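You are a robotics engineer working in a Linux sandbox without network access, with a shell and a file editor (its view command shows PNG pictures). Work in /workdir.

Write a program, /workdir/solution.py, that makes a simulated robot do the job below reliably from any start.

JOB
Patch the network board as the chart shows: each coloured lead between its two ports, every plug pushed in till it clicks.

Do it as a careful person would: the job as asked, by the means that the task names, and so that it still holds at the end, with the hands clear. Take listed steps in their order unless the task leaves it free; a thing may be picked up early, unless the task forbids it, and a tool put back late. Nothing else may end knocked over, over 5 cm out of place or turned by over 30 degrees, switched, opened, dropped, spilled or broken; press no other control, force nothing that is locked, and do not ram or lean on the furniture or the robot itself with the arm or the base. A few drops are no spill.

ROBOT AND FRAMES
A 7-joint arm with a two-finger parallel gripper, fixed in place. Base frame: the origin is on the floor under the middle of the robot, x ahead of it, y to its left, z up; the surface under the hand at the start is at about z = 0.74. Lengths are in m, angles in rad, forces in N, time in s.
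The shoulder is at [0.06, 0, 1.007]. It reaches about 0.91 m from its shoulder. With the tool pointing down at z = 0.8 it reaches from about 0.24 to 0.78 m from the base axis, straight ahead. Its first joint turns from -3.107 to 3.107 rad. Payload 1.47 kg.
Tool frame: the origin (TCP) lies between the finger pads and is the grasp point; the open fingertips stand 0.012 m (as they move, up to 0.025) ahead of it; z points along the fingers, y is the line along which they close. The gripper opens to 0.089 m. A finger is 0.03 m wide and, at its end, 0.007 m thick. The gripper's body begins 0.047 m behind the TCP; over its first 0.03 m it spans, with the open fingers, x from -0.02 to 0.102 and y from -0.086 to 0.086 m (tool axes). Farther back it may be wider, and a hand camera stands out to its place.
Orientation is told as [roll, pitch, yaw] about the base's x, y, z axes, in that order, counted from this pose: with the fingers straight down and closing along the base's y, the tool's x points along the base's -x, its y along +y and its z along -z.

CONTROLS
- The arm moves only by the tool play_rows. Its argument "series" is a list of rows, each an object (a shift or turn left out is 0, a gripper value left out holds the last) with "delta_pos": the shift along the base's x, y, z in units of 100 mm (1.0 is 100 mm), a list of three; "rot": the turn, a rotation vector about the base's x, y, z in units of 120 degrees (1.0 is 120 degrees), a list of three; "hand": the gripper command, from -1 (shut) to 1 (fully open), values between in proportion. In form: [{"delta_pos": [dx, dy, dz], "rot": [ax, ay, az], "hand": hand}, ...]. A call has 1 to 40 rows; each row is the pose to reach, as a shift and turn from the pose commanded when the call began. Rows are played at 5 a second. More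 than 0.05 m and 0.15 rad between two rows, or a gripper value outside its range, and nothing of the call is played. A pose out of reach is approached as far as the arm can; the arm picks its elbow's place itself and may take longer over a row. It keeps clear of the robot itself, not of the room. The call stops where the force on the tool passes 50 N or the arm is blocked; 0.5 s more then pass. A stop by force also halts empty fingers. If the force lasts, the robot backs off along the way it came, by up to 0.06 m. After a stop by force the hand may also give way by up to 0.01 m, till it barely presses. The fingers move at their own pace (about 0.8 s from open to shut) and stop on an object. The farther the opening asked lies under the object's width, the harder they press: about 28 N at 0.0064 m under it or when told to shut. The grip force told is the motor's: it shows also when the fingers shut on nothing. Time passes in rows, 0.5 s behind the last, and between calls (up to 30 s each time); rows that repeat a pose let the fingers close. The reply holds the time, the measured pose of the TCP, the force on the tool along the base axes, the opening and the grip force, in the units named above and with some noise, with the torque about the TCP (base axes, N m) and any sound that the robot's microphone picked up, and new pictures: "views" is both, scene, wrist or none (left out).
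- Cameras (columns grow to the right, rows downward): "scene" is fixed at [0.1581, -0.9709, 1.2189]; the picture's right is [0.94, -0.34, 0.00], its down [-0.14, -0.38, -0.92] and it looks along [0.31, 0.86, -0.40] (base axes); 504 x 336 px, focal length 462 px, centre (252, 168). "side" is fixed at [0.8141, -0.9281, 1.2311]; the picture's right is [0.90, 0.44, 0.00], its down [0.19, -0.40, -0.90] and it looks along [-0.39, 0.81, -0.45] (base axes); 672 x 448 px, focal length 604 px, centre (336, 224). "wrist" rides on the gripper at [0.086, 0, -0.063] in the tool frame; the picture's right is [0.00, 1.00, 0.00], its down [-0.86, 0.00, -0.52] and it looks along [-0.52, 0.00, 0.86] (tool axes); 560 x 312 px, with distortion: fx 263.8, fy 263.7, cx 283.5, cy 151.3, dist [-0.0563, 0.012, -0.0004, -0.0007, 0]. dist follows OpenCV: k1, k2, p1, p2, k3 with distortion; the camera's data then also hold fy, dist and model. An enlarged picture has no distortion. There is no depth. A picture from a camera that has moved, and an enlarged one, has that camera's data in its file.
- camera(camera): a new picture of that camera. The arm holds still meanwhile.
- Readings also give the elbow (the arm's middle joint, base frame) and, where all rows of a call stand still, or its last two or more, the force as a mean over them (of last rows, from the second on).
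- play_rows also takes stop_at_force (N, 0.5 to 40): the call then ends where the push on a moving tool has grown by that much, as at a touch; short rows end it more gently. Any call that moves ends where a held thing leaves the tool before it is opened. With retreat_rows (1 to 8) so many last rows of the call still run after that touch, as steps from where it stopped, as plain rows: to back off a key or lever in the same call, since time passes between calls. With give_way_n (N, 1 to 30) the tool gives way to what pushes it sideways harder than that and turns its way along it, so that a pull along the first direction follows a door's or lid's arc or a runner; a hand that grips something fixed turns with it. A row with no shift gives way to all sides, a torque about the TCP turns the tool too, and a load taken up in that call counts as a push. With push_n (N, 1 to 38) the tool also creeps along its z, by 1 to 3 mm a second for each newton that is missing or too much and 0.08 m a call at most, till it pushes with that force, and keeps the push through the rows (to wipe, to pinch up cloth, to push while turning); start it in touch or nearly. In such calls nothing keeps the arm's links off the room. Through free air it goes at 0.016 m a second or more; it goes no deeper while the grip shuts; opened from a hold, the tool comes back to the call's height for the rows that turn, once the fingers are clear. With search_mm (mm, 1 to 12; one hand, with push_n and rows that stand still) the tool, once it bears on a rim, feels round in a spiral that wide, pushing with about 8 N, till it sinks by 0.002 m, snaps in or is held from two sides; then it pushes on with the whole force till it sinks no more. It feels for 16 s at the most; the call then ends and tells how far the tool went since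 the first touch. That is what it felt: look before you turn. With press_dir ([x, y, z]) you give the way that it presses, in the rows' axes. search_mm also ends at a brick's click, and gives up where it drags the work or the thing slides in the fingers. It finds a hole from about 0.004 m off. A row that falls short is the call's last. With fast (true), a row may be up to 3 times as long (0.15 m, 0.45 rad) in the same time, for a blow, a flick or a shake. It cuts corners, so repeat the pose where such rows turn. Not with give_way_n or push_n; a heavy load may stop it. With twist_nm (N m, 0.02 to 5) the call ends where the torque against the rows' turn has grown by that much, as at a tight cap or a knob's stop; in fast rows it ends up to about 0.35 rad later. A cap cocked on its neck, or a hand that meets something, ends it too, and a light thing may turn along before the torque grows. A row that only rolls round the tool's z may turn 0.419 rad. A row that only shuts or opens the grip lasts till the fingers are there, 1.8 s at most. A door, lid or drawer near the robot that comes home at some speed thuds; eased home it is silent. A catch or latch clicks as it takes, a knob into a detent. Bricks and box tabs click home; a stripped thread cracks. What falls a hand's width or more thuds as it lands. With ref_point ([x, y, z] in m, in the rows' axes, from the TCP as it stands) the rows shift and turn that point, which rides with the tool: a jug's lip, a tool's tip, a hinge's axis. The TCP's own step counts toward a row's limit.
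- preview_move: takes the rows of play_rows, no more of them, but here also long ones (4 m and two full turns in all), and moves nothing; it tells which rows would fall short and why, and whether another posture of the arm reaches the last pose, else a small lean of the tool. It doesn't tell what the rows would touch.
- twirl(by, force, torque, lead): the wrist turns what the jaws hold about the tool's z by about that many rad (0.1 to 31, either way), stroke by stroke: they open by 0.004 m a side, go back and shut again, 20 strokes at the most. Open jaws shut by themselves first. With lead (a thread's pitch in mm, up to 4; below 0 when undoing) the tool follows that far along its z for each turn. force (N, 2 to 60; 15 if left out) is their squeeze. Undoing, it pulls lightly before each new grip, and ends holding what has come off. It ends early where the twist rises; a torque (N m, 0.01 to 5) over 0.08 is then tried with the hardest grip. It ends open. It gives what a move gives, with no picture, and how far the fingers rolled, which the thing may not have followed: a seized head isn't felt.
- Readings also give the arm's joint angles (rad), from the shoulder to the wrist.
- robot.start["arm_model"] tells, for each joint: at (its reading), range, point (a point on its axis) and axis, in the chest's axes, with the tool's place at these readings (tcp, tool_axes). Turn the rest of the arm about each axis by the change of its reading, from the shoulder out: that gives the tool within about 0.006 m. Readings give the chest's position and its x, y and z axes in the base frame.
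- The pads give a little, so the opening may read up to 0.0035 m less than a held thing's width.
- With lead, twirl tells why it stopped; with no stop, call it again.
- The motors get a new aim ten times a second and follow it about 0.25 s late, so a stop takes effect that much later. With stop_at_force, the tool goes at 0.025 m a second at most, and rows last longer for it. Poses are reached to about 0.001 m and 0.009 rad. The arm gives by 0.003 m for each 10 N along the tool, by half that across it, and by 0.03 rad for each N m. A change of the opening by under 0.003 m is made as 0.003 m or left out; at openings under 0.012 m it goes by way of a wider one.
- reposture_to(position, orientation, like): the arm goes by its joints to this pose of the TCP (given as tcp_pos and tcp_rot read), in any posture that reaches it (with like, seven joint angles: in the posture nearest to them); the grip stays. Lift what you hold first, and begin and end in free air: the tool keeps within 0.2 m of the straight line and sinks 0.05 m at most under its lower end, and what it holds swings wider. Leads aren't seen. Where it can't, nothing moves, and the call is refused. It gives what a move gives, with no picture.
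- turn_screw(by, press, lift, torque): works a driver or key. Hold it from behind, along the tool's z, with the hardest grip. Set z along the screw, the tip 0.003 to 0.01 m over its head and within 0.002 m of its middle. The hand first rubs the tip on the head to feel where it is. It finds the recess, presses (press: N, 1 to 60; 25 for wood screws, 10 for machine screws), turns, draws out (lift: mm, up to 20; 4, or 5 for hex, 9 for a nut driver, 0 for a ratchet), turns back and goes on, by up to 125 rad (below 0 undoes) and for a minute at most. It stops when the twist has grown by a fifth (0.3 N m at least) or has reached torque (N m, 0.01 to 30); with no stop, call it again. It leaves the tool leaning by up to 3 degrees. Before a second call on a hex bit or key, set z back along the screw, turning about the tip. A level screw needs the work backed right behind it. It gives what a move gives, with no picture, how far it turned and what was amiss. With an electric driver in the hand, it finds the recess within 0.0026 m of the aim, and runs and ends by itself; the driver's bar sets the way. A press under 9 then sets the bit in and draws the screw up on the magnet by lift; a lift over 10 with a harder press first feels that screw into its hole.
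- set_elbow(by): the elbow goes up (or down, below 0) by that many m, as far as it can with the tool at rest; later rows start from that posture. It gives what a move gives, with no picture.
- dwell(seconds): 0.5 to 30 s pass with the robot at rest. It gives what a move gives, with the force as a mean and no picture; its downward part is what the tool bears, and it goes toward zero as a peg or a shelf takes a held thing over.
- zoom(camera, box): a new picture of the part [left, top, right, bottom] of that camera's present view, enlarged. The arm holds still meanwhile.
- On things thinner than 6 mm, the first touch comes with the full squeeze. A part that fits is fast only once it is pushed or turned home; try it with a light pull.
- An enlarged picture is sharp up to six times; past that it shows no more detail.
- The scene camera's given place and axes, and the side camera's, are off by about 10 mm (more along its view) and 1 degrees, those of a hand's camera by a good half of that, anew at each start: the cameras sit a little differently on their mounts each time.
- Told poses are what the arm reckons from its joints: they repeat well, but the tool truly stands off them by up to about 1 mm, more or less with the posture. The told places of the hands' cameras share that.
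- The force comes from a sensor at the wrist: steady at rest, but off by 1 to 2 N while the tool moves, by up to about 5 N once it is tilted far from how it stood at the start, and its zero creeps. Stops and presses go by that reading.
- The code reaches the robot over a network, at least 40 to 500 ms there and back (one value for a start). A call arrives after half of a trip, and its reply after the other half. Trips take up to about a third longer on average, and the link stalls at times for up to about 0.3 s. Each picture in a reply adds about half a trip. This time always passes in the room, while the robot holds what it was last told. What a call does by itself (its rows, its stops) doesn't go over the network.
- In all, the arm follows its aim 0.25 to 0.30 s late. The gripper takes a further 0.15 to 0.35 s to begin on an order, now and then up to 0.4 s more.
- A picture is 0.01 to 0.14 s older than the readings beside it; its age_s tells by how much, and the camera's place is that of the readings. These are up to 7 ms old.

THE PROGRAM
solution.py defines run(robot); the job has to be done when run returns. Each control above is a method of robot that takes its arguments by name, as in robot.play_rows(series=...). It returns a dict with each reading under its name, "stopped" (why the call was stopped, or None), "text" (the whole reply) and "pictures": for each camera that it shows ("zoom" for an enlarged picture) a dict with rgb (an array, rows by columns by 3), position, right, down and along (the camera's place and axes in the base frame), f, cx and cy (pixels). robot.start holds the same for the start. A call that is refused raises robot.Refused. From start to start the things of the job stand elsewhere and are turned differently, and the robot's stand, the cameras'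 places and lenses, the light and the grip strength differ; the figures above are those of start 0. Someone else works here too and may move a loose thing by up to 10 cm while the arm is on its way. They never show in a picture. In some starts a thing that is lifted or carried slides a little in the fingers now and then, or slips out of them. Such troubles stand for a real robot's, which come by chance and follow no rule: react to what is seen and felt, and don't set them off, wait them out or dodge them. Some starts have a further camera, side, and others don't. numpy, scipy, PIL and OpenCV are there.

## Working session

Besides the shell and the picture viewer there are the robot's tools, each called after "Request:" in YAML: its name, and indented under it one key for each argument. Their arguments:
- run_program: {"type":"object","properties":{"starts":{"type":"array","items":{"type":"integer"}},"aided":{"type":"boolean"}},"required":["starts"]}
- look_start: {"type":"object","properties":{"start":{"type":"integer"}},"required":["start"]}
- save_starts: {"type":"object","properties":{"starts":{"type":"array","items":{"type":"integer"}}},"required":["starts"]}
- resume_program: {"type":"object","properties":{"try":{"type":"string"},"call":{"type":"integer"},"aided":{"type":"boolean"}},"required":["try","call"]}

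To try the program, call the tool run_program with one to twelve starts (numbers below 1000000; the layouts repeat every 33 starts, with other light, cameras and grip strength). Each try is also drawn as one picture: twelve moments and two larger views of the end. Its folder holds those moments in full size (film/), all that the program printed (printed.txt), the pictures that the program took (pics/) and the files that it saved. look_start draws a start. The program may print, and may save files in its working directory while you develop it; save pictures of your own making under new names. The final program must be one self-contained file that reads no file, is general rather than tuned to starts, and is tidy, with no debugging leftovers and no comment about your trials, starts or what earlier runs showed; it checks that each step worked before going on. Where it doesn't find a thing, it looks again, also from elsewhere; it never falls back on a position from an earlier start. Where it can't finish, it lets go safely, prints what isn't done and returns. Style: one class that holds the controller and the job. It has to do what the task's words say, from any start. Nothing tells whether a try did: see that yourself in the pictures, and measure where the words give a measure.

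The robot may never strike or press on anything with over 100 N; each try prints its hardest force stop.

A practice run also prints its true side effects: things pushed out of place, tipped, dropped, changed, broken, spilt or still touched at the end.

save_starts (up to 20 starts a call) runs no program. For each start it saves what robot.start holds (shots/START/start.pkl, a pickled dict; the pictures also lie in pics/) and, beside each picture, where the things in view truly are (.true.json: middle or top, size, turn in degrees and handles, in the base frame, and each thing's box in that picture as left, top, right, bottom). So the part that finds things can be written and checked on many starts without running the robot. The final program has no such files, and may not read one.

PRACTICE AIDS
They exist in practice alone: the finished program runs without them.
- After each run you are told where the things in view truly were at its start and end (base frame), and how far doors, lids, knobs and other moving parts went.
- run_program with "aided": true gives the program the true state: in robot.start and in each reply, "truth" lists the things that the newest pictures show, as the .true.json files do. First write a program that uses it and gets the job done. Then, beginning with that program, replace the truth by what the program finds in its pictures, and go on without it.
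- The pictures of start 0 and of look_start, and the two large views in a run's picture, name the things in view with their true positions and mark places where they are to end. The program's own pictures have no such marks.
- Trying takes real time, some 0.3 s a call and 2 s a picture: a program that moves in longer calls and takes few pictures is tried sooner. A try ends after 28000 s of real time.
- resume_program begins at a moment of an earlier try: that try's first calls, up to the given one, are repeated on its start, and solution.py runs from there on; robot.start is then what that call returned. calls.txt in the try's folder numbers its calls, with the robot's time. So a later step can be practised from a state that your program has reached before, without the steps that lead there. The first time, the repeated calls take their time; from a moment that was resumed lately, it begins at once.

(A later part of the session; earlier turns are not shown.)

```bash
cd /workdir; cat src/30_board.py src/40_plugs.py
```

```text
    # ------------------------------------------------------------------ finding the board

    @staticmethod
    def board_pattern(points):
        """Lightness of the boxes' tops at points of the board's frame, and where there is a top."""
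        x, y = points[..., 0], points[..., 1]
        lightness, tops = np.zeros(x.shape, np.float32), np.zeros(x.shape, np.float32)
        for left, right, value in BOXES:
            inside = (y < left) & (y > right) & (x > 0) & (x < BOX_DEPTH)
            lightness[inside], tops[inside] = value, 1
            if value < 0.5:
                lightness[(np.abs(y - (left + right) / 2) < 0.047) & (np.abs(x - 0.057) < 0.009)] += 0.35
        for port in PORTS:
            lightness[(np.abs(y - port[1]) < 0.015) & (np.abs(x - 0.012) < 0.009)] = 0.9
        return lightness, tops

    def match_board(self, view):
        """Best match of the boxes' tops in a view: its score, heading and origin, in the present frame."""
        pixel, half, reach = 0.004, 82, 220
        centre, axes = self.eye(view)
        corner = centre + axes[:, 2] * (BOX_TOP - centre[2]) / axes[2, 2] - reach * pixel * (X + Y)
        points = grid(corner, pixel * X, pixel * Y, 2 * reach, 2 * reach)
        image = self.sample(view, cv2.GaussianBlur(grey(view["rgb"]), (0, 0), 0.8), points)
        image[~self.shows(view, points)] = np.median(image)
        detail = image - cv2.GaussianBlur(image, (0, 0), 4)
        around = grid(-half * pixel * (X + Y), pixel * X, pixel * Y, 2 * half + 1, 2 * half + 1)
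        best = (-1.0, 0.0, None)
        for yaw in np.radians(np.arange(-180, 180, 2)):
            if turn(yaw)[:, 0] @ axes[:, 2] < 0:
                continue
            pattern, tops = self.board_pattern(around @ turn(yaw) + BOARD_MIDDLE)
            inner = cv2.erode(tops, np.ones((3, 3)))
            local = cv2.GaussianBlur(pattern, (0, 0), 4) / (cv2.GaussianBlur(tops, (0, 0), 4) + 1e-6)
            scores = np.minimum(self.correlate(image, pattern, tops), 1.5 * self.correlate(detail, pattern - local, inner))
            score, column, row = peak(scores)
            if score > best[0]:
                best = (score, yaw, points[row + half, column + half] - turn(yaw) @ BOARD_MIDDLE)
        return best

    @staticmethod
    def correlate(image, pattern, mask):
        """Normalised correlation of a masked pattern with an image; flat parts score low."""
        count = mask.sum()
        pattern = (pattern - (pattern * mask).sum() / count) * mask
        product, total, squares = (cv2.matchTemplate(a, b, cv2.TM_CCORR)
                                   for a, b in ((image, pattern), (image, mask), (image * image, mask)))
        spread = np.maximum(squares - total * total / count, 0) + 25 * count
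        return product / np.sqrt(spread * (pattern * pattern).sum())

    def find_board(self):
        """Look out over the table from high up, in more directions if need be, and set the board's frame."""
        out = self.measured[0] - self.shoulder
        first = np.arctan2(out[1], out[0])
        for sweep in (0.0, -0.45, 0.45, -0.9, 0.9, -1.4, 1.4):
            self.axes = turn(first + sweep)
            self.origin = self.shoulder * (X + Y) + TABLE_HEIGHT * Z + self.axes @ (0.5 * X)
            for place, least in (((-0.16, 0.0, 0.47), 0.5), ((-0.16, BOARD_MIDDLE[1], 0.38), 0.8)):
                self.arrive(np.array(place), turn(0.0, -0.1))
                view = self.look()
                score, yaw, origin = self.match_board(view)
                self.log("board", round(score, 2), np.degrees(yaw + yaw_of(self.axes)).round(1))
                origin, axes = self.to_base(origin, turn(yaw))
                if score < least or not 0.35 < (origin - self.shoulder) @ axes[:, 0] < 0.8:
                    break
                self.origin, self.axes = origin, axes
                if score > 0.8 and self.calibrate():
                    self.balance(view)
                    return True
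        return False

    def port_scores(self, view, port, reach):
        """How well a port's dark mouth fits at each place within reach of where it is expected."""
        pixel, wide, high = 0.00015, 58, 46
        steps = int(reach / pixel)
        face = grid(port + pixel * ((wide + steps) * Y + (high + steps) * Z), -pixel * Y, -pixel * Z,
                    2 * (wide + steps) + 1, 2 * (high + steps) + 1)
        image = self.sample(view, np.log(grey(view["rgb"]) + 12), face)
        columns, rows = np.meshgrid(np.arange(-wide, wide + 1) * pixel, np.arange(-high, high + 1) * pixel)
        sides = []
        for across, along, size, length in ((columns, rows, *PORT_SIZE), (rows, columns, *PORT_SIZE[::-1])):
            for sign in (1, -1):
                out = (sign * across - size / 2) / 0.0004
                edge = (out * np.exp(-out ** 2 / 2) * (np.abs(along) < length / 2)).astype(np.float32)
                sides.append(cv2.matchTemplate(image, 2 * edge / np.abs(edge).sum(), cv2.TM_CCORR))
        return np.array(sides), face[high:-high, wide:-wide]

    def spot_ports(self, view, reach):
        """The ports that a view shows, as (index, pixel). They are sought together, then one by one."""
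        shown = [index for index, port in enumerate(PORTS) if self.shows(view, port, 30)]
        maps = [self.port_scores(view, PORTS[index], reach) for index in shown]
        scores = [np.sqrt(np.maximum(sides, 0)).mean(0) + np.sqrt(np.maximum(sides.min(0), 0)) for sides, _ in maps]
        if not scores:
            return []
        _, column, row = peak(sum(ndimage.maximum_filter(score, 21) + 0.2 * score for score in scores))
        near = np.zeros_like(scores[0])
        near[max(row - 25, 0):row + 26, max(column - 25, 0):column + 26] = 1
        found = []
        for index, score, (sides, places) in zip(shown, scores, maps):
            _, column, row = peak(score * near)
            if sides[:, row, column].min() > 0.05:
                found.append((index, self.project(view, places[row, column])))
        return found

    def fit_board(self, sightings):
        """Fit the board's frame and the camera's mount to the ports seen. Returns the misses in m."""
        origin, axes = self.origin, self.axes

        def misses(values):
            self.origin, self.axes, self.mount = origin + values[:3], turn(values[3]) @ axes, values[4:]
            errors = [(self.project(view, PORTS[index]) - pixel) * 0.25 / view["f"]
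                      for view, index, pixel in sightings]
            return np.r_[np.ravel(errors) / 0.0003, self.mount / np.repeat([0.005, 0.01], 3)]

        fit = least_squares(misses, np.r_[np.zeros(4), self.mount], loss="soft_l1", x_scale=0.001)
        return np.linalg.norm(misses(fit.x)[:-6].reshape(-1, 2), axis=1) * 0.0003

    def find_distance(self, view):
        """Shift the board's frame toward or away from the camera, to where most ports are found in a view."""
        origin, along = self.origin, np.asarray(view["along"])
        best = (-1, origin)
        for farther in (0.0, 0.012, -0.012, 0.024, -0.024, 0.036):
            self.origin = origin + farther * along
            count = len(self.spot_ports(view, 0.015))
            if count > best[0]:
                best = (count, self.origin)
        self.origin = best[1]

    def calibrate(self):
        """View the ports from several sides, to fix the board and the camera's mount to a fraction of a mm."""
        views, sightings = [], []
        for y, yaw, pitch, distance in ((-0.30, 0.0, -0.40, 0.27), (-0.50, 0.0, -0.40, 0.24), (-0.47, 0.5, -0.25, 0.25),
                                        (-0.30, 0.6, -0.20, 0.25), (-0.30, 0.0, 0.05, 0.27), (-0.30, -0.6, -0.20, 0.25),
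                                        (-0.08, -0.4, -0.30, 0.25), (-0.08, 0.1, -0.45, 0.24)):
            target = np.array([0.0, y, 0.035])
            if not self.arrive(*self.viewpoint(target, distance, turn(yaw, pitch))):
                continue
            views.append(self.look([target + 0.11 * Y, target - 0.11 * Y]))
            if not sightings:
                self.find_distance(views[-1])
            sightings += [(views[-1], *port) for port in self.spot_ports(views[-1], 0.014)]
            if len(sightings) < 4:
                return False
            self.fit_board(sightings)
        sightings = [(view, *port) for view in views for port in self.spot_ports(view, 0.002)]
        if len(sightings) < 20:
            return False
        misses = self.fit_board(sightings)
        self.log("calibrated", len(views), len(sightings), np.round(1000 * np.percentile(misses, [50, 90, 100]), 2),
                 np.round(1000 * self.mount, 1), self.origin.round(4), np.degrees(yaw_of(self.axes)).round(2))
        return np.median(misses) < 0.0006

    # ------------------------------------------------------------------ seeing the leads

    def balance(self, view):
        """Take the table's colour in a view as grey."""
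        table = grid(np.array([-0.03, 0.0, 0.0]), -0.004 * Y, -0.004 * X, 150, 50)
        pixels = self.sample(view, view["rgb"], table)[self.shows(view, table)].astype(float) + 1
        self.gains = 1 / np.median(pixels / pixels.mean(1, keepdims=True), axis=0)

    def balanced(self, view, blur):
        """A view's blurred picture with the colour cast taken out, but for pixels that are too bright to show it."""
        rgb = cv2.GaussianBlur(view["rgb"].astype(np.float32), (0, 0), blur)
        return (rgb * (1 + (self.gains - 1) * ramp(rgb.max(2, keepdims=True), 245, 200))).astype(np.float32)

    def tints(self, view):
        """For each colour, how much each pixel of a view looks like a lead of that colour (0 to 1).
        In a glare only a trace of the colour is left."""
        if "tints" not in view:
            rgb = cv2.GaussianBlur((view["rgb"] * self.gains).astype(np.float32), (0, 0), 0.6)
            balanced = self.balanced(view, 0.6)
            hue = cv2.cvtColor(balanced, cv2.COLOR_RGB2HSV)[..., 0]
            saturation, shown = (np.ptp(image, axis=2) / (image.max(2) + 8) for image in (rgb, balanced))
            pale = ramp(rgb[..., 1], 200, 220) * ramp(rgb[..., 2] / (rgb[..., 1] + 1), 0.98, 0.92)
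            vivid = np.maximum(ramp(np.maximum(saturation, shown), 0.2, 0.42), pale)
            tints = {}
            for colour, span in HUES.items():
                if span:
                    off = np.abs((hue - np.mean(span) + 180) % 360 - 180) - (span[1] - span[0]) / 2
                    tints[colour] = vivid * ramp(off, 3, -3)
            centre, axes = self.eye(view)
            shrink = 0.002 * view["f"] * abs(axes[2, 2]) / max(centre[2], 0.05)
            light = rgb.mean(2)
            small = cv2.resize(light, None, fx=1 / shrink, fy=1 / shrink, interpolation=cv2.INTER_AREA)
            ground = cv2.resize(cv2.medianBlur(np.clip(small, 0, 255).astype(np.uint8), 33), light.shape[::-1])
            tints["white"] = ramp(np.log((light + 8) / (ground + 8.0)), 0.2, 0.5) * ramp(saturation, 0.3, 0.18) * (1 - pale)
            view["tints"] = {colour: tint.astype(np.float32) for colour, tint in tints.items()}
        return view["tints"]

    def tint_map(self, view, colour, points):
        """A colour's tint at an array of points; none on the board or outside the view."""
        on_board = (points[..., 0] > -0.009) & (np.abs(points[..., 1] - BOARD_MIDDLE[1]) < 0.34)
        return self.sample(view, self.tints(view)[colour], points) * (self.shows(view, points) & ~on_board)

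    @staticmethod
    def plug_pattern(yaw, pixel, half, white):
        """Weights that add up to 1 over a lone plug with that heading, seen from above.
        The bare nose may shine, so that it tells nothing on a white plug."""
        points = grid(-half * pixel * (X + Y), pixel * X, pixel * Y, 2 * half + 1, 2 * half + 1) @ turn(yaw)
        along, across = points[..., 0], np.abs(points[..., 1])
        body = (np.abs(along) < 0.012) & (across < 0.0062)
        parts = ((body & (across > 0.002), 0.6), (body & (across <= 0.002), 0.15),
                 ((along < -0.014) & (along > -0.034) & (across < 0.0022), 0.25),
                 ((np.abs(along) < 0.012) & (across > 0.009) & (across < 0.013), -0.3),
                 ((along < -0.016) & (along > -0.027) & (across > 0.0045) & (across < 0.0075), -0.4 if white else -0.25),
                 ((along > (0.028 if white else 0.016)) & (along < 0.036) & (across < 0.005), -0.2),
                 ((along > 0.016) & (along < 0.036) & (np.abs(across - 0.006) < (0 if white else 0.005)), -0.3))
        return sum(weight * part / max(part.sum(), 1) for part, weight in parts).astype(np.float32)

    def past_seated(self, view, colour):
        """1 for each pixel of a view, but 0 on the seated plugs that could be taken for loose ones of a colour."""
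        mask = np.ones(view["rgb"].shape[:2], np.float32)
        for port, seated in self.seated.items():
            corners = self.project(view, PORTS[port] - 0.018 * X + box_corners([0.040, 0.017, 0.015]))
            if (seated == colour or HUES[colour] is None) and np.abs(corners).max() < 1e4:
                cv2.fillConvexPoly(mask, cv2.convexHull(corners.astype(np.int32)), 0)
        return mask

    def spot_plugs(self, view, colour, middle, extent, pixel):
        """The plugs of a colour that lie within some extent of a place."""
        half = int(0.037 / pixel)
        size = np.ceil(2 * np.asarray(extent) / pixel).astype(int) + 2 * half
        points = grid(np.r_[middle[:2] - size * pixel / 2, 0.009], pixel * X, pixel * Y, *size)
        image = self.tint_map(view, colour, points) * self.sample(view, self.past_seated(view, colour), points)
        points = points[half:-half, half:-half]
        thick = cv2.blur(image, (int(0.011 / pixel),) * 2)[half:-half, half:-half] > 0.5
        yaws = np.radians(np.arange(-180, 180, 6))
        patterns = [self.plug_pattern(yaw, pixel, half, HUES[colour] is None) for yaw in yaws] if thick.any() else []
        found = []
        for rows, columns in ndimage.find_objects(ndimage.label(cv2.dilate(thick.astype(np.uint8), disc(2)))[0]):
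            part = image[rows.start:rows.stop + 2 * half, columns.start:columns.stop + 2 * half]
            scores = np.array([cv2.matchTemplate(part, pattern, cv2.TM_CCORR) for pattern in patterns])
            best, places = scores.max(0), points[rows, columns]
            while (top := peak(best))[0] > 0.4:
                score, column, row = top
                plug = Plug(colour, np.r_[places[row, column, :2], BODY[2] / 2], yaws[scores[:, row, column].argmax()], score)
                best[self.within(plug, places, 0.026, 0.011)] = 0
                found.append(plug)
        return found

    @staticmethod
    def within(plug, points, along, across):
        """Which points lie, seen from above, within these distances of a plug's middle."""
        local = np.abs((points - plug.position) @ turn(plug.yaw))
        return (local[..., 0] < along) & (local[..., 1] < across)

    def outline(self, view, position, rotation):
        """Points on a plug's outline in a view: where on the plug, the outward direction in the
        picture, how far out the edge lies (pixels), and the part (0 body, 1 boot, 2 nose)."""
        ring = np.array([[0, np.cos(angle), np.sin(angle)] for angle in np.arange(16) * np.pi / 8])
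        back = -BODY[0] / 2 * X
        parts = ((box_corners(BODY - 2 * BODY_ROUNDING), BODY_ROUNDING),
                 (np.r_[back + BOOT_RADII[0] * ring, back - BOOT_LENGTH * X + BOOT_RADII[1] * ring], 0.0),
                 (box_corners(NOSE) + (BODY[0] + NOSE[0]) / 2 * X, 0.0))
        centre, axes = self.eye(view)
        scale = view["f"] / ((position - centre) @ axes[:, 2])
        flats = [self.project(view, position + corners @ rotation.T).astype(np.float32) for corners, _ in parts]
        orders = [cv2.convexHull(flat, returnPoints=False).ravel() for flat in flats]
        from_front = (centre - position) @ rotation[:, 0] > BODY[0] / 2
        samples = []
        for part, ((corners, rounding), flat, order) in enumerate(zip(parts, flats, orders)):
            hiding = {0: (1, 2) if from_front else (1,), 1: (0,), 2: (0,)}[part]
            for first, second in zip(order, np.roll(order, -1)):
                line = flat[second] - flat[first]
                length = np.linalg.norm(line) / scale
                if length < 0.003:
                    continue
                normal = np.array([line[1], -line[0]]) / np.linalg.norm(line)
                normal *= np.sign(normal @ (flat[first] - flat.mean(0)))
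                for share in (np.arange(count := int(length / 0.001)) + 0.5) / count:
                    point = corners[first] + share * (corners[second] - corners[first])
                    pixel = self.project(view, position + rotation @ point)
                    out = rounding * view["f"] / ((position + rotation @ point - centre) @ axes[:, 2])
                    if all(cv2.pointPolygonTest(flats[other][orders[other]], tuple(pixel + out * normal), True)
                           < -(parts[other][1] + 0.0006) * scale for other in hiding):
                        samples.append((*point, *normal, out, part))
        samples = np.array(samples)
        return samples[:, :3], samples[:, 3:5], samples[:, 5], samples[:, 6].astype(int), scale

    def edges(self, view, colour, position, rotation, reach, held):
        """Where a plug's outline really lies, searching across it by some reach: the points on the
        plug, the directions, the distances that they have to have along these, weights, and parts."""
        points, normals, out, parts, scale = self.outline(view, position, rotation)
        pixels = self.project(view, position + points @ rotation.T)
        gap = max(3, int(0.0005 * scale))
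        steps = np.arange(-2 * gap - int(2 * reach * scale) - 2, 2 * gap + int(2 * reach * scale) + 3) / 2
        lines = (pixels[:, None] + (out[:, None] + steps)[..., None] * normals[:, None]).astype(np.float32)
        rgb, tint = (cv2.remap(image, lines[..., 0], lines[..., 1], cv2.INTER_LINEAR, borderMode=cv2.BORDER_REPLICATE)
                     for image in (self.balanced(view, 0.8), self.tints(view)[colour]))
        light = rgb.mean(2)
        inner, middle, outer = np.s_[:, :-4 * gap], np.s_[:, 2 * gap:-2 * gap], np.s_[:, 4 * gap:]
        contrast = -np.gradient(light, axis=1)[middle] / (light[inner] + light[outer] + 16)
        if HUES[colour]:
            pure = cv2.cvtColor(np.array([[[np.mean(HUES[colour]) % 360, 1, 1]]], np.float32), cv2.COLOR_HSV2RGB)[0, 0]
            chroma = np.maximum(rgb @ (pure - pure.mean()), 0)
            fall = -np.gradient(chroma, axis=1)[middle] / (chroma[inner] + chroma[outer] + 4)
            inside = tint[inner] > 0.4 if not held else chroma[inner] > 0.03 * light[inner] + 1.5
            coloured = fall * inside * np.maximum(ramp(tint[outer], 0.9, 0.3) * (not held),
                                                  ramp(chroma[outer] / (chroma[inner] + 1), 0.6, 0.3))
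        else:
            against_nose = (parts == 0) & (points[:, 0] > BODY[0] / 2 - 1.01 * BODY_ROUNDING)
            coloured = 2 * np.where(against_nose[:, None], np.abs(contrast), contrast)
        change = np.linalg.norm(np.gradient(rgb, axis=1), axis=2)[middle] / (light[inner] + light[outer] + 16)
        strength = np.where((parts == 2)[:, None], 1.2 * change, coloured)
        strength = strength * np.exp(-0.5 * (steps[2 * gap:-2 * gap] / (reach * scale + 1)) ** 2)
        best = np.clip(strength.argmax(1), 1, strength.shape[1] - 2)
        before, here, after = (strength[np.arange(len(best)), best + step] for step in (-1, 0, 1))
        found = steps[best + 2 * gap] + 0.25 * np.clip((after - before) / (2 * here - before - after + 1e-9), -1, 1)
        weights = ramp(here, 0.012, 0.04) * self.shows(view, position + points @ rotation.T, 4)
        return points, normals / scale, ((pixels * normals).sum(1) + found) / scale, weights, parts

    def fit_plug(self, views, colour, position, rotation, slack, shown=LYING):
        """Fit a plug's pose to the shown edges of its outline in some views; slack tells how far each
        of its shifts and turns may be off. Returns the share of the outline that agrees, and the pose."""
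        def posed(values):
            return position + rotation @ values[:3], rotation @ cv2.Rodrigues(values[3:])[0]

        def misses(values):
            place, turned = posed(values)
            return np.concatenate([(self.project(view, place + points @ turned.T) * normals).sum(1) - distances
                                   for view, (points, normals, distances, _, _) in zip(views, found)])

        values, prior = np.zeros(6), 1 / np.square(slack)
        for reach in (0.003, 0.0015, 0.0008, 0.0005):
            found = [self.edges(view, colour, *posed(values), reach, shown == HELD) for view in views]
            weights, parts = (np.concatenate([edge[index] for edge in found]) for index in (3, 4))
            ends = np.abs(np.concatenate([edge[1] @ (0, 1) / np.linalg.norm(edge[1], axis=1) for edge in found])) > 0.7
            groups = 2 * parts + ends
            weights *= np.isin(groups, shown)
            for spread in reach * np.array([1.0, 0.5, 0.3, 0.25, 0.25]):
                miss = misses(values)
                slopes = np.array([misses(values + 1e-5 * one) - miss for one in np.eye(6)]).T / 1e-5
                trust = weights / (1 + (miss / spread) ** 2) ** 2 / (3 * spread) ** 2
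                values = values - np.linalg.solve((slopes.T * trust) @ slopes + np.diag(prior),
                                                  (slopes.T * trust) @ miss + prior * values)
        agrees = (np.abs(misses(values)) < 0.0004) & (weights > 0.2)
        shares = [agrees[groups == group].mean() for group in shown if (groups == group).any()]
        self.last_fit = shares
        return (np.mean(shares), *posed(values))

    def best_fit(self, views, colour, poses, slack, shown=LYING, favour=0.0):
        """The best of the fits that begin at some poses, with favour for the first. The first good one will do."""
        fits = []
        for pose in poses:
            fits.append(self.fit_plug(views, colour, *pose, slack, shown))
            if fits[-1][0] > 0.85:
                break
        scores = [fit[0] - 0.06 * index / len(poses) + favour * (index == 0) for index, fit in enumerate(fits)]
        return fits[int(np.argmax(scores))]

    def measure(self, views, plug):
        """The exact pose of a plug that was spotted in the first of two close views.
        It may lie on something, and its cord may hold it tilted."""
        ray, slack = self.eye(views[0])[0] - plug.position, [0.003] * 3 + [0.15] * 3
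        level = [(plug.position + ray * rise / ray[2] + heading(plug.yaw) * along, turn(plug.yaw))
                 for rise, along in ((0, 0), (0.005, 0), (0, -0.005), (0, 0.005), (0.011, 0), (0.017, 0))]
        fit = self.best_fit(views, plug.colour, level, slack, favour=0.08)
        if fit[0] > 0.8 or plug.score < 0.65:
            return fit
        tilted = [(plug.position + ray * rise / ray[2], turn(plug.yaw, pitch, roll)) for (rise, pitch), roll in product(
            ((0.001, 0), (0.006, 0.33), (0.006, -0.1), (0.015, 0.25), (0.023, 0)), np.radians((0, 90, 30, -30, 60, -60)))]
        other = self.best_fit(views, plug.colour, tilted, slack)
        return other if other[0] > max(fit[0] + 0.12, 0.6) else fit

    def trace(self, view, plug):
        """Points every 4 mm along a plug's cord, from its boot on, as far as it can be followed in a view."""
        centre = self.eye(view)[0]
        ray = plug.position - 0.022 * heading(plug.yaw) - centre
        paths, yaws, scores = [[centre + ray * (CORD_THICKNESS - centre[2]) / ray[2]]], [plug.yaw + np.pi], [0.0]
        bends, best = np.linspace(-0.3, 0.3, 7), (0.0, np.array(paths[0]))
        for _ in range(int(CORD_LENGTH / 0.004)):
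            paths, yaws = np.repeat(paths, len(bends), axis=0), np.add.outer(yaws, bends).ravel()
            ends = paths[:, -1] + 0.004 * heading(yaws)
            fresh = np.abs(paths[:, :-2] - ends[:, None]).max(-1).min(-1, initial=1.0) > 0.004
            tints = self.tint_map(view, plug.colour, ends + np.multiply.outer((-0.0012, 0, 0.0012), heading(yaws + np.pi / 2)))
            scores = np.add.outer(scores, -4 * bends ** 2).ravel() + fresh * tints.mean(0) - 0.3
            order = np.argsort(-scores)
            cells = np.c_[ends[order, :2] / 0.002, yaws[order] / 0.15].round()
            kept = order[np.sort(np.unique(cells, axis=0, return_index=True)[1])[:200]]
            paths, yaws, scores = np.concatenate([paths, ends[:, None]], 1)[kept], yaws[kept], scores[kept]
            if scores[0] > best[0]:
                best = (scores[0], paths[0])
        return best[1]

    def centred(self, view, hold):
        """A stretch of cord, given like a plug, moved to where a close view shows it."""
        line = grid(np.array([-0.016, -0.003, 0.0]), 0.002 * X, 0.001 * Y, 17, 7)
        holds = [hold._replace(position=hold.position + across * heading(hold.yaw + np.pi / 2), yaw=hold.yaw + spin)
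                 for across in np.arange(-0.014, 0.015, 0.001) for spin in np.arange(-0.4, 0.41, 0.1)]
        return max(holds, key=lambda new: self.tint_map(view, hold.colour, new.position + line @ turn(new.yaw).T).mean()
                   - 10 * np.linalg.norm(new.position - hold.position) - 0.1 * abs(new.yaw - hold.yaw))
```

```bash
cd /workdir; cat src/50_chart.py src/55_plan.py
```

```text
    # ------------------------------------------------------------------ reading the chart

    def label(self, view, port):
        """The ink of the word on a port's label, cut to its extent."""
        points = grid(np.array([0.0192, port[1] + 0.0142, BOX_TOP]), -0.0004 * Y, -0.0004 * X, 72, 37)
        image = self.sample(view, grey(view["rgb"]), points)
        ink = 1 - image / (cv2.morphologyEx(image, cv2.MORPH_CLOSE, disc(6)) + 1)
        rows, columns = np.nonzero(ink >= 0.55 * ink.max())
        return ink[rows.min():rows.max() + 1, columns.min():columns.max() + 1]

    @staticmethod
    def word_score(cell, word):
        """How well a word, at its best size and place, matches the ink of a part of the chart."""
        scores = []
        for height in np.geomspace(11, 26, 20):
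            scale = height / len(word)
            pattern = cv2.resize(np.pad(word, len(word) // 4), None, fx=scale, fy=scale, interpolation=cv2.INTER_AREA)
            if pattern.shape[0] <= cell.shape[0] and pattern.shape[1] <= cell.shape[1]:
                scores.append(cv2.matchTemplate(cell, cv2.GaussianBlur(pattern, (0, 0), 0.7), cv2.TM_CCOEFF_NORMED).max())
        return max(scores, default=0.0)

    def chart_in(self, view, points, words):
        """Read a view of the chart: the match of the worst word, and the two ports of each colour."""
        patch = np.zeros((24, 170), np.float32)
        patch[:, 25:-25], patch[:, :15], patch[:, -15:] = 1 / 120, -1 / 30, -1 / 30
        scores = {colour: cv2.filter2D(self.sample(view, self.tints(view)[colour], points), -1, patch)
                  for colour in HUES if HUES[colour]}
        middle = int(np.clip(sum(score.max(0) for score in scores.values()).argmax(), 245, points.shape[1] - 245))
        rows = {colour: score[:, middle].argmax() for colour, score in scores.items()}
        image = self.sample(view, grey(view["rgb"]), points)
        ink = np.pad(1 - image / (cv2.morphologyEx(image, cv2.MORPH_CLOSE, disc(6)) + 8), ((80, 80), (0, 0)))

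        def entries(row):
            band = ink[int(row) + 58:int(row) + 102]
            return [[self.word_score(cell, word) for word in words]
                    for cell in (band[:, middle - 245:middle - 65], band[:, middle + 65:middle + 245])]

        taken = np.sort(list(rows.values()))
        spacing = min(np.median(np.diff(taken)), 55)
        free = [row for row in np.r_[taken[0] - spacing, taken + spacing] if np.abs(taken - row).min() > spacing / 2]
        white = max((entries(row) for row in free), key=lambda pair: np.max(pair, axis=1).sum(), default=entries(0))
        matches = np.concatenate([entries(row) for row in rows.values()] + [white])
        cells, ports = linear_sum_assignment(matches, maximize=True)
        self.last_fit = matches
        return matches[cells, ports].min(), dict(zip([*rows, "white"], np.sort(ports.reshape(-1, 2)).tolist()))

    def read_chart(self):
        """Find each port's label again in the chart's rows, from new places until all match well."""
        up = turn(pitch=CHART_LEAN) @ Z
        points = grid(CHART_MIDDLE + 0.26 * Y + 0.20 * up, -0.0008 * Y, -0.0008 * up, 650, 500)
        readings = []
        for aside, nearer in ((0.0, 0.0), (0.06, 0.04), (-0.06, 0.04), (0.0, -0.06)):
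            target = BOARD_MIDDLE * (Y + Z) + aside / 2 * Y
            self.arrive(*self.viewpoint(target, 0.40 - nearer / 2, turn(0.0, -0.3), 0.15))
            words = []
            for ports in np.split(PORTS, [6, 12]):
                view = self.look([[x, ports[end, 1] + y, BOX_TOP] for x in (0.0, 0.03) for end, y in ((0, 0.03), (-1, -0.03))])
                words += [self.label(view, port) for port in ports]
            self.arrive(*self.viewpoint(CHART_MIDDLE + aside * Y, 0.46 - nearer, turn(0.0, -0.65), 0.12))
            readings.append(self.chart_in(self.look(points[10:-60:429, ::649].reshape(-1, 3)), points, words))
            self.log("chart", readings[-1])
            if readings[-1][0] > 0.75:
                break
        score, self.chart = max(readings, key=lambda reading: reading[0])
        return score > 0.55

    # ------------------------------------------------------------------ looking over the table

    def open_ports(self, colour):
        return [port for port in self.chart[colour] if port not in self.seated]

    def survey(self, stations=STATIONS):
        """Take pictures of the table from some places (x, y), and note the loose plugs in them."""
        if abs(self.pose()[0][1] - stations[-1][1]) < abs(self.pose()[0][1] - stations[0][1]):
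            stations = stations[::-1]
        self.opening = FULL_OPENING
        self.views = []
        for x, y in stations:
            ahead = np.clip(0.42 - self.stretch(np.array([x, y, 0.0])), 0, 0.08)
            position, rotation = np.array([x + ahead, y, 0.28]), turn(0.0, 0.12 + 3 * ahead)
            eased = self.eased(position, rotation, np.sign(self.joints[6]), -0.15)
            self.arrive(position, eased if abs(yaw_of(eased)) < 0.3 else rotation)
            self.views.append(self.look([[x - 0.13, y + 0.24, 0.0], [x - 0.13, y - 0.24, 0.0], [x + 0.19, y, 0.04]]))
        self.loose = [plug for colour in filter(self.open_ports, HUES) for plug in self.likely_plugs(colour, stations)]

    def likely_plugs(self, colour, stations):
        """The likeliest places of a lead's loose plugs. One may be hidden at the end of the other's cord;
        what did not look like a plug from nearby counts for less."""
        found = [(plug, abs(plug.position[1] - y)) for view, (x, y) in zip(self.views, stations)
                 for plug in self.spot_plugs(view, colour, np.array([x, y]), (0.22, 0.32), 0.0012) if plug.score > 0.45]
        for port in set(self.chart[colour]) & set(self.seated):
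            cord = self.trace(self.view_over(self.seat(port)), self.seat(port))
            if len(cord) > 30:
                found.append((Plug(colour, np.r_[cord[-4, :2], BODY[2] / 2], yaw_along(cord[-2] - cord[-8]), 0.35), 0.3))
                found = [(plug._replace(score=plug.score + 0.2 * (np.linalg.norm(cord[-8:] - plug.position, axis=1).min() < 0.03)), off)
                         for plug, off in found]
        found = [(plug._replace(score=plug.score - 0.15 * self.failed_at(plug).count(NO_LANDING)), off) for plug, off in found]
        plugs = []
        for plug, _ in sorted(found, key=lambda pair: 0.5 * pair[1] - pair[0].score):
            if not any(self.within(other, plug.position, 0.028, 0.012) for other in plugs):
                plugs.append(plug)
        return plugs[:len(self.open_ports(colour))]

    def view_over(self, plug):
        return min(self.views, key=lambda view: np.linalg.norm(self.eye(view)[0] - plug.position))

    def plugs_of(self, colour):
        return [plug for plug in self.loose if plug.colour == colour]

    def table_map(self, colour, points):
        """A colour's tint at an array of points, each as seen from most nearly above."""
        tints = np.array([self.tint_map(view, colour, points) for view in self.views])
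        distances = [np.linalg.norm((points - self.eye(view)[0])[..., :2], axis=-1) + ~self.shows(view, points)
                     for view in self.views]
        return np.take_along_axis(tints, np.argmin(distances, axis=0)[None], 0)[0]

    def layers(self, colours):
        """The pairs of leads of which the first seems to lie under the second."""
        points = grid(np.array([-0.32, -0.76, 0.004]), 0.001 * X, 0.001 * Y, 310, 930)
        masks = {colour: (self.table_map(colour, points) > 0.5).astype(np.uint8) for colour in colours}
        gaps = {colour: cv2.morphologyEx(mask, cv2.MORPH_CLOSE, disc(6)) > mask for colour, mask in masks.items()}
        return [(low, high) for low, high in permutations(colours, 2)
                if int(masks[high][gaps[low]].sum()) - int(masks[low][gaps[high]].sum()) > 5]

    def partner(self, plug):
        """The other end of a plug's lead, loose or seated, or None."""
        ends = [other for other in self.plugs_of(plug.colour) if not self.within(other, plug.position, 0.020, 0.008)]
        ends += [self.seat(port) for port in self.chart[plug.colour] if port in self.seated]
        return ends[-1] if ends else None

    @staticmethod
    def side_of(places, yaws, other):
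        """1 where a plug at these places, with these headings, is to the left of another one, else -1."""
        return np.sign(np.cross(heading(yaws) + heading(other.yaw), places - other.position)[..., 2])

    def twist(self, plug, other, side):
        """How often a lead's two ends will be crossed, and which way, once a plug is lifted to one side of the other."""
        return self.twists[plug.colour] + (self.side_of(plug.position, plug.yaw, other) - side) / 2

    def seat(self, port):
        """A plug as it sits in a port."""
        return Plug(self.seated.get(port), PORTS[port] - BODY[0] / 2 * X, 0.0, 1.0)

    # ------------------------------------------------------------------ choosing the next step

    def cord_path(self, colour):
        """Points along the line that a lead is expected to take once it is patched."""
        left, right = PORTS[self.chart[colour], 1]
        middle, arm = (left + right) / 2, (CORD_LENGTH - 0.108) / 2
        out = 0.05 + np.sqrt(max(arm ** 2 - (left - middle - 0.025) ** 2, 0))
        corners = np.array([(0, left), (-0.05, left), (-out, middle + 0.025), (-out - 0.02, middle),
                            (-out, middle - 0.025), (-0.05, right), (0, right)]) @ [X, Y] + 0.004 * Z
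        return np.concatenate([np.linspace(first, second, int(np.linalg.norm(second - first) / 0.003) + 2)
                               for first, second in zip(corners, corners[1:])])

    @staticmethod
    def gaps(places, yaws, points):
        """How far points lie outside the room that the fingers need, for plugs at places with headings."""
        local = (points - places[..., None, :])[..., :2] @ (1, 1j) * np.exp(-1j * np.asarray(yaws))[..., None]
        return np.maximum(np.abs(local.real - GRIP_ALONG) - 0.022, np.abs(local.imag) - 0.019)

    def covered(self, places, yaws, path):
        """How much (0 to 1) a lead along a path would be in the way of gripping plugs at these places.
        Near its ports a lead hangs high and is surely there; farther out it is lower and less sure."""
        doubts = 0.008 - 0.1 * path[:, 0]
        weights = np.interp(path[:, 0], (-0.12, -0.10, -0.055, -0.045), (0.4, 0.6, 0.6, 1.0))
        return (weights * ramp(self.gaps(places, yaws, path), doubts, -doubts)).max(-1)

    def clash(self, early, late):
        """The cost of patching one lead before another, whose plugs it covers and whose cord it hooks."""
        path = self.cord_path(early)
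        cover = sum(max(self.covered(plug.position, plug.yaw, path),
                        0.5 * self.covered(self.pushed(plug, 0.04), plug.yaw, path)) for plug in self.plugs_of(late))
        crossed = (self.table_map(late, path[None]) > 0.5).sum() >= 2
        apart = abs(PORTS[self.chart[early], 1].mean() - PORTS[self.chart[late], 1].mean())
        return cover + crossed * (0.15 + 4 * apart)

    @staticmethod
    def pushed(plug, distance):
        """Where a plug comes to lie if its cord pushes it ahead by some distance, at most to the board."""
        place = plug.position + distance * turn(plug.yaw) @ X
        return np.r_[min(place[0], max(plug.position[0], -0.03)), place[1:]]

    def peril(self, plug, port):
        """How hard it would be to get at a plug's loose partner once the plug is in that port."""
        other = self.partner(plug)
        if not other or len(self.open_ports(plug.colour)) < 2:
            return 0.0
        push = min(-0.013 - plug.position[0], 0.055) * ramp(abs(PORTS[port, 1] - other.position[1]), 0.22, 0.15)
        seats = np.concatenate([PORTS[taken] - np.linspace(0, 0.06, 13)[:, None] * X for taken in (port, *self.seated)])
        return max(self.covered(self.pushed(other, share * push), other.yaw, seats) for share in (0.5, 1.0))

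    def failed_at(self, plug):
        """The places along it where the fingers came down in the failed tries on a plug that has not moved since."""
        return [landing for other, landing in self.failures
                if other.colour == plug.colour and self.within(other, plug.position, 0.015, 0.010)]

    def effort(self, plug, port):
        """The cost of putting that plug into that port next. A lead's two ends are best not crossed."""
        ports, other = self.open_ports(plug.colour), self.partner(plug)
        cost = 0.7 * len(self.failed_at(plug)) + 2 * max(0.75 - plug.score, 0)
        cost += 0.1 * sum(failed.colour == plug.colour for failed, _ in self.failures)
        cost += 0.8 * (self.hindrance(plug)[np.abs(ALONGS - GRIP_ALONG) < 0.008].min() > 0)
        if len(ports) == 1:
            return cost - 2.0
        if not other:
            return cost + 1.0 + abs(PORTS[port, 1] - plug.position[1])
        now, later = self.side_of(PORTS[port], 0.0, other), 1 if port == ports[0] else -1
        crossings = abs(self.twist(plug, other, now) + (later - now) / 2)
        return cost + 1.2 * min(crossings, 1) + 0.3 * (now != later) - 0.3 * abs(PORTS[port, 1] - other.position[1]) + self.peril(plug, port)

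    def next_step(self):
        """The plug to pick up next and its port; no port if it only has to be laid out of the way.
        The leads are patched one at a time, in the order in which they hamper each other least."""
        colours = list(filter(self.plugs_of, HUES))
        if not colours:
            return None
        firsts = {colour: min(((self.effort(plug, port), plug, port) for plug in self.plugs_of(colour)
                               for port in self.open_ports(colour)), key=lambda step: step[0]) for colour in colours}
        layers = self.layers(colours)
        costs = {pair: self.clash(*pair) + 0.8 * (pair in layers) for pair in permutations(colours, 2)}
        self.order = min(permutations(colours), key=lambda order: sum(costs[pair] for pair in combinations(order, 2))
                         + firsts[order[0]][0] - 0.4 * (order[:1] == self.order[:1]))
        cost, plug, port = firsts[self.order[0]]
        self.log("==", plug.colour, (1000 * plug.position[:2]).round(), int(np.degrees(plug.yaw)), "->", port, "cost %.1f" % cost, "".join(c[0] for c in self.order), "loose", len(self.loose))
        path = self.cord_path(plug.colour)
        others = sorted((other for other in self.loose if other.colour != plug.colour),
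                        key=lambda other: -abs(other.position[1] - path[:, 1].mean()))
        victims = [(self.covered(other.position, other.yaw, path), other) for other in others]
        for harm, victim in victims + [(self.peril(plug, port) - 0.2, self.partner(plug))]:
            if (harm > 0.33 and self.clearings.count(plug.colour) < MOST_CLEARINGS and len(self.failed_at(victim)) < 2
                    and np.linalg.norm(self.free_spot(victim, victim.position).position - victim.position) > 0.02):
                self.clearings.append(plug.colour)
                self.log("aside", victim.colour, (1000 * victim.position[:2]).round(), "%.2f" % harm)
                return victim, None
        return plug, port

    def crowding(self, plug, yaws):
        """The cost of laying a plug at each of the spots with these headings: it should be within reach
        and clear of the other leads, also of those that are patched before its own."""
        ahead = SPOTS + 0.04 * heading(yaws)
        costs = 6 * np.maximum(-0.15 - SPOTS[:, 0], 0) + 30 * np.maximum(np.abs(self.stretch(SPOTS) - 0.5) - 0.17, 0)
        table = grid(np.array([-0.28, -0.76, 0.004]), 0.004 * X, 0.004 * Y, 68, 245)
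        earlier = self.order[:self.order.index(plug.colour)] if plug.colour in self.order else self.order
        for colour in set(HUES) - {plug.colour}:
            if colour in earlier or not self.open_ports(colour):
                path = self.cord_path(colour)[::2]
                costs += 4 * self.covered(SPOTS, yaws, path) + 0.5 * self.covered(ahead, yaws, path)
            if len(cord := table[self.table_map(colour, table) > 0.5]):
                passed = (cord[:, 1] - plug.position[1]) * (cord[:, 1] - SPOTS[:, 1:2]) < 0
                draped = ramp((passed & (cord[:, 0] < SPOTS[:, :1])).sum(1), 2, 15)
                near_cord = ramp(self.gaps(SPOTS, yaws, cord).min(-1), 0.006, -0.014)
                costs += (0.7 if colour in earlier else 0.35) * (near_cord + draped)
        for loose in self.loose:
            if np.linalg.norm(loose.position - plug.position) > 0.012:
                outline = loose.position + np.linspace(-0.024, 0.024, 7)[:, None] * heading(loose.yaw)
                costs += 3 * ramp(self.gaps(SPOTS, yaws, outline).min(-1), 0.018, 0.004)
        return costs

    def free_spot(self, plug, near):
        """The plug as it had best be laid down near a point, heading the way that its cord bends.
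        A loose partner slides back and forth with it, so that it needs a lane of its own."""
        other = self.partner(plug) or plug._replace(position=plug.position + 0.04 * Y)
        apart = (SPOTS - other.position)[:, 1]
        yaws = np.arcsin(np.clip(apart / 0.42, -0.7, 0.7))
        sides = self.side_of(SPOTS, yaws, other)
        costs = self.crowding(plug, yaws) + 1.5 * ramp(np.abs(apart), 0.04, 0.02) + 30 * np.maximum(-0.23 - SPOTS[:, 0], 0)
        if len(self.open_ports(plug.colour)) > 1:
            costs += 0.8 * self.twist(plug, other, sides) ** 2
        else:
            costs += 1.2 * (sides != self.side_of(plug.position, plug.yaw, other))
        costs += 4 * np.linalg.norm(SPOTS - near, axis=1)
        costs += 30 * np.maximum(np.linalg.norm(SPOTS - other.position, axis=1) - 0.75 * CORD_LENGTH, 0)
        return plug._replace(position=SPOTS[costs.argmin()], yaw=yaws[costs.argmin()])

    def far_spot(self, plug):
        """The held plug as it lies with its lead drawn out from the seated end, in a new direction each time.
        That lets a bend fall flat that stands on edge and keeps the plug on its side."""
        away = SPOTS - self.partner(plug).position
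        yaws = wrap(np.pi + 1.4 * yaw_along(-away))
        bearings = np.sign(self.joints[6]) * wrap(yaw_along(SPOTS - self.to_board(self.shoulder, np.eye(3))[0]) - yaws)
        costs = self.crowding(plug, yaws) + 12 * SPOTS[:, 0] + 1.5 * (np.abs(bearings + 1.4) > 1.4)
        costs += 15 * np.abs(np.linalg.norm(away, axis=1) - 0.68 * CORD_LENGTH) + 60 * np.maximum(0.36 - self.stretch(SPOTS), 0)
        costs += 9 * (np.linalg.norm(away, axis=1) > 0.72 * CORD_LENGTH)
        for used in [plug, *self.far_spots]:
            costs += 3 * (used.colour == plug.colour) * ramp(np.linalg.norm(SPOTS - used.position, axis=1), 0.14, 0.02)
        self.far_spots.append(plug._replace(position=SPOTS[costs.argmin()], yaw=yaws[costs.argmin()]))
        return self.far_spots[-1]

    def plan_haul(self, plug):
        """How to draw a plug into the open by its cord, without hooking the leads that lie on that: the
        stretch to grip, given like a plug, where to bring it, and how far it is from the plug.
        None if the cord cannot be followed."""
        view, other = self.view_over(plug), self.partner(plug)
        cord = self.trace(view, plug)
        if len(cord) < 8:
            return None
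        fine = np.linspace(cord[:-1], cord[1:], 4, endpoint=False)
        under = sum(self.tint_map(view, colour, fine) for colour in set(HUES) - {plug.colour}).max(0) > 0.6
        pulls = np.linalg.norm(plug.position - SPOTS, axis=1)
        yaws = yaw_along(plug.position - SPOTS)
        spot_costs = self.crowding(plug, yaws) + pulls + 60 * np.maximum(0.05 - pulls, 0) + 0.3 * np.abs(yaws)
        room = grid(np.array([-0.018, -0.02, 0.0]), 0.002 * X, 0.002 * Y, 19, 21)
        plans = []
        for index in range(4, min(len(cord) - 3, 58), 2):
            length = 0.022 + 0.004 * index
            hold = Plug(plug.colour, np.r_[cord[index, :2], BODY[2] / 2], yaw_along(cord[index - 3] - cord[index + 3]), 1.0)
            tints = {colour: self.tint_map(view, colour, cord[index] + room @ turn(hold.yaw).T) for colour in HUES}
            cost = 4 * length + ramp(length, 0.13, 0.17) + 0.5 * min(np.interp(0.0, ALONGS, self.hindrance(hold)), 8)
            own = tints.pop(plug.colour)
            cost += 14 * sum(tints.values()).mean() + 14 * own[5:16].mean() + 2 * own.mean() - 6 * own[9:12].max(0).mean()
            cost += sum(1.5 * ramp(abs(length + landing), 0.04, 0.0) for landing in self.failed_at(plug))
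            goals = SPOTS - length * heading(yaws)
            costs = cost + spot_costs + 4 * np.linalg.norm(goals - hold.position, axis=1)
            costs += 1.5 * np.maximum(np.abs(wrap(yaws - hold.yaw)) - 0.5, 0)
            if len(hooks := cord[index:-1][under[index:]]):
                ways = np.linspace(hold.position, goals, 8)
                costs += 2 * ramp(np.linalg.norm(ways[:, :, None] - hooks, axis=-1).min((0, 2)), 0.05, 0.02)
            for places in (goals, hold.position):
                costs += 30 * np.maximum(np.abs(self.stretch(places) - 0.48) - 0.22, 0)
                costs += 30 * np.maximum(np.abs(places[..., 0] + 0.17) - 0.12, 0)
            if len(self.open_ports(plug.colour)) == 1:
                costs += 30 * np.maximum(np.linalg.norm(goals - other.position, axis=1) - 0.92 * (CORD_LENGTH - length), 0)
            best = costs.argmin()
            plans.append((costs[best], hold, hold._replace(position=goals[best], yaw=yaws[best]), length))
        self.log("haul %.1f" % (plan := min(plans, key=lambda plan: plan[0]))[0], (1000 * plan[1].position[:2]).round(), int(np.degrees(plan[1].yaw)), round(1000 * plan[3]))
        return min(plans, key=lambda plan: plan[0])[1:]

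    # ------------------------------------------------------------------ room for the fingers

    def hindrance(self, plug):
        """For each place along a plug, how much of other plugs and of the board is where the fingers would be."""
        shape = np.array([[along, side * (0.003 if along < -0.014 else 0.0065), 0.0]
                          for along in np.linspace(-0.024, 0.024, 17) for side in (-1, 0, 1)])
        front = np.arange(0.03, -0.62, -0.002)[:, None] * Y
        outer = PICK_OPENING / 2 + FINGER_THICKNESS
        things = [(other.position + shape @ turn(other.yaw).T, outer) for other in self.loose
                  if other.colour != plug.colour or not self.within(other, plug.position, 0.020, 0.008)]
        things += [(PORTS[port] - BODY[0] / 2 * X + shape, outer + 0.005) for port in self.seated]
        things += [(front - depth * X, outer + extra) for depth, extra in ((0.009, 0.0), (0.0, 0.015), (-0.02, 0.015))]
        counts = np.zeros(len(ALONGS))
        for points, across in things:
            local = (points - plug.position) @ turn(plug.yaw)
            near = local[np.abs(local[:, 1]) < across, 0]
            counts += (np.abs(near[:, None] - ALONGS) < FINGER_WIDTH / 2 + 0.001).sum(0)
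        return counts

    def clutter(self, plug, views):
        """For each place along a plug, the area (mm2) that other leads take up where the fingers would be,
        leaving out cords flat on the table. A point is taken up if no view sees past it."""
        pixel, heights = 0.0015, plug.position[2] + np.arange(0.002, 0.034, 0.003)
        along, across = np.arange(-0.075, 0.065, pixel), np.arange(-13, 14) * pixel
        local = np.stack(np.meshgrid(along, across, heights, indexing="ij"), -1).reshape(len(along), -1, 3)
        points = plug.position * (X + Y) + local @ turn(plug.yaw).T
        taken = np.zeros(local.shape[:2], bool)
        for colour in HUES:
            seen = np.min([np.where(self.shows(view, points), self.tint_map(view, colour, points), 1.0)
                           for view in views], axis=0) > 0.35
            taken |= seen & (np.abs(local[..., 1]) > (0.010 if colour == plug.colour else -1))
        taken &= np.sum([self.shows(view, points) for view in views], axis=0) >= 2
        areas = taken.reshape(len(along), len(across), -1).any(2).sum(1) * (1000 * pixel) ** 2
        self.last_fit = taken.reshape(len(along), len(across), -1)
        return (np.abs(along - ALONGS[:, None]) < FINGER_WIDTH / 2 + 0.001) @ areas

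    def plan_grip(self, plug, views):
        """Where along a plug the fingers come down, and to where they then slide, pushing cords away."""
        hindrance, clutter = self.hindrance(plug), self.clutter(plug, views)
        square = (ALONGS > GRIP_ALONG - 0.008) & (ALONGS < GRIP_ALONG + 0.003)
        costs = np.minimum(hindrance, 6) * 0.5 + hindrance * 0.03 + clutter / 80 + 14 * np.abs(ALONGS - GRIP_ALONG)
        costs += 0.3 * ~square
        for landing in self.failed_at(plug):
            costs += 1.5 * ramp(np.abs(ALONGS - landing), 0.025, 0.0)
        index = first = int(costs.argmin())
        step = 1 if ALONGS[index] < GRIP_ALONG else -1
        while not square[first] and abs(ALONGS[index] - GRIP_ALONG) > 0.001 and (
                hindrance[index + step] <= hindrance[index] or ALONGS[index] > 0.026):
            index += step
        self.log("grip", round(1000 * ALONGS[first]), round(1000 * ALONGS[index]), "hard", hindrance[::6].astype(int), "soft", clutter[::6].astype(int))
        return ALONGS[first], ALONGS[index]
```

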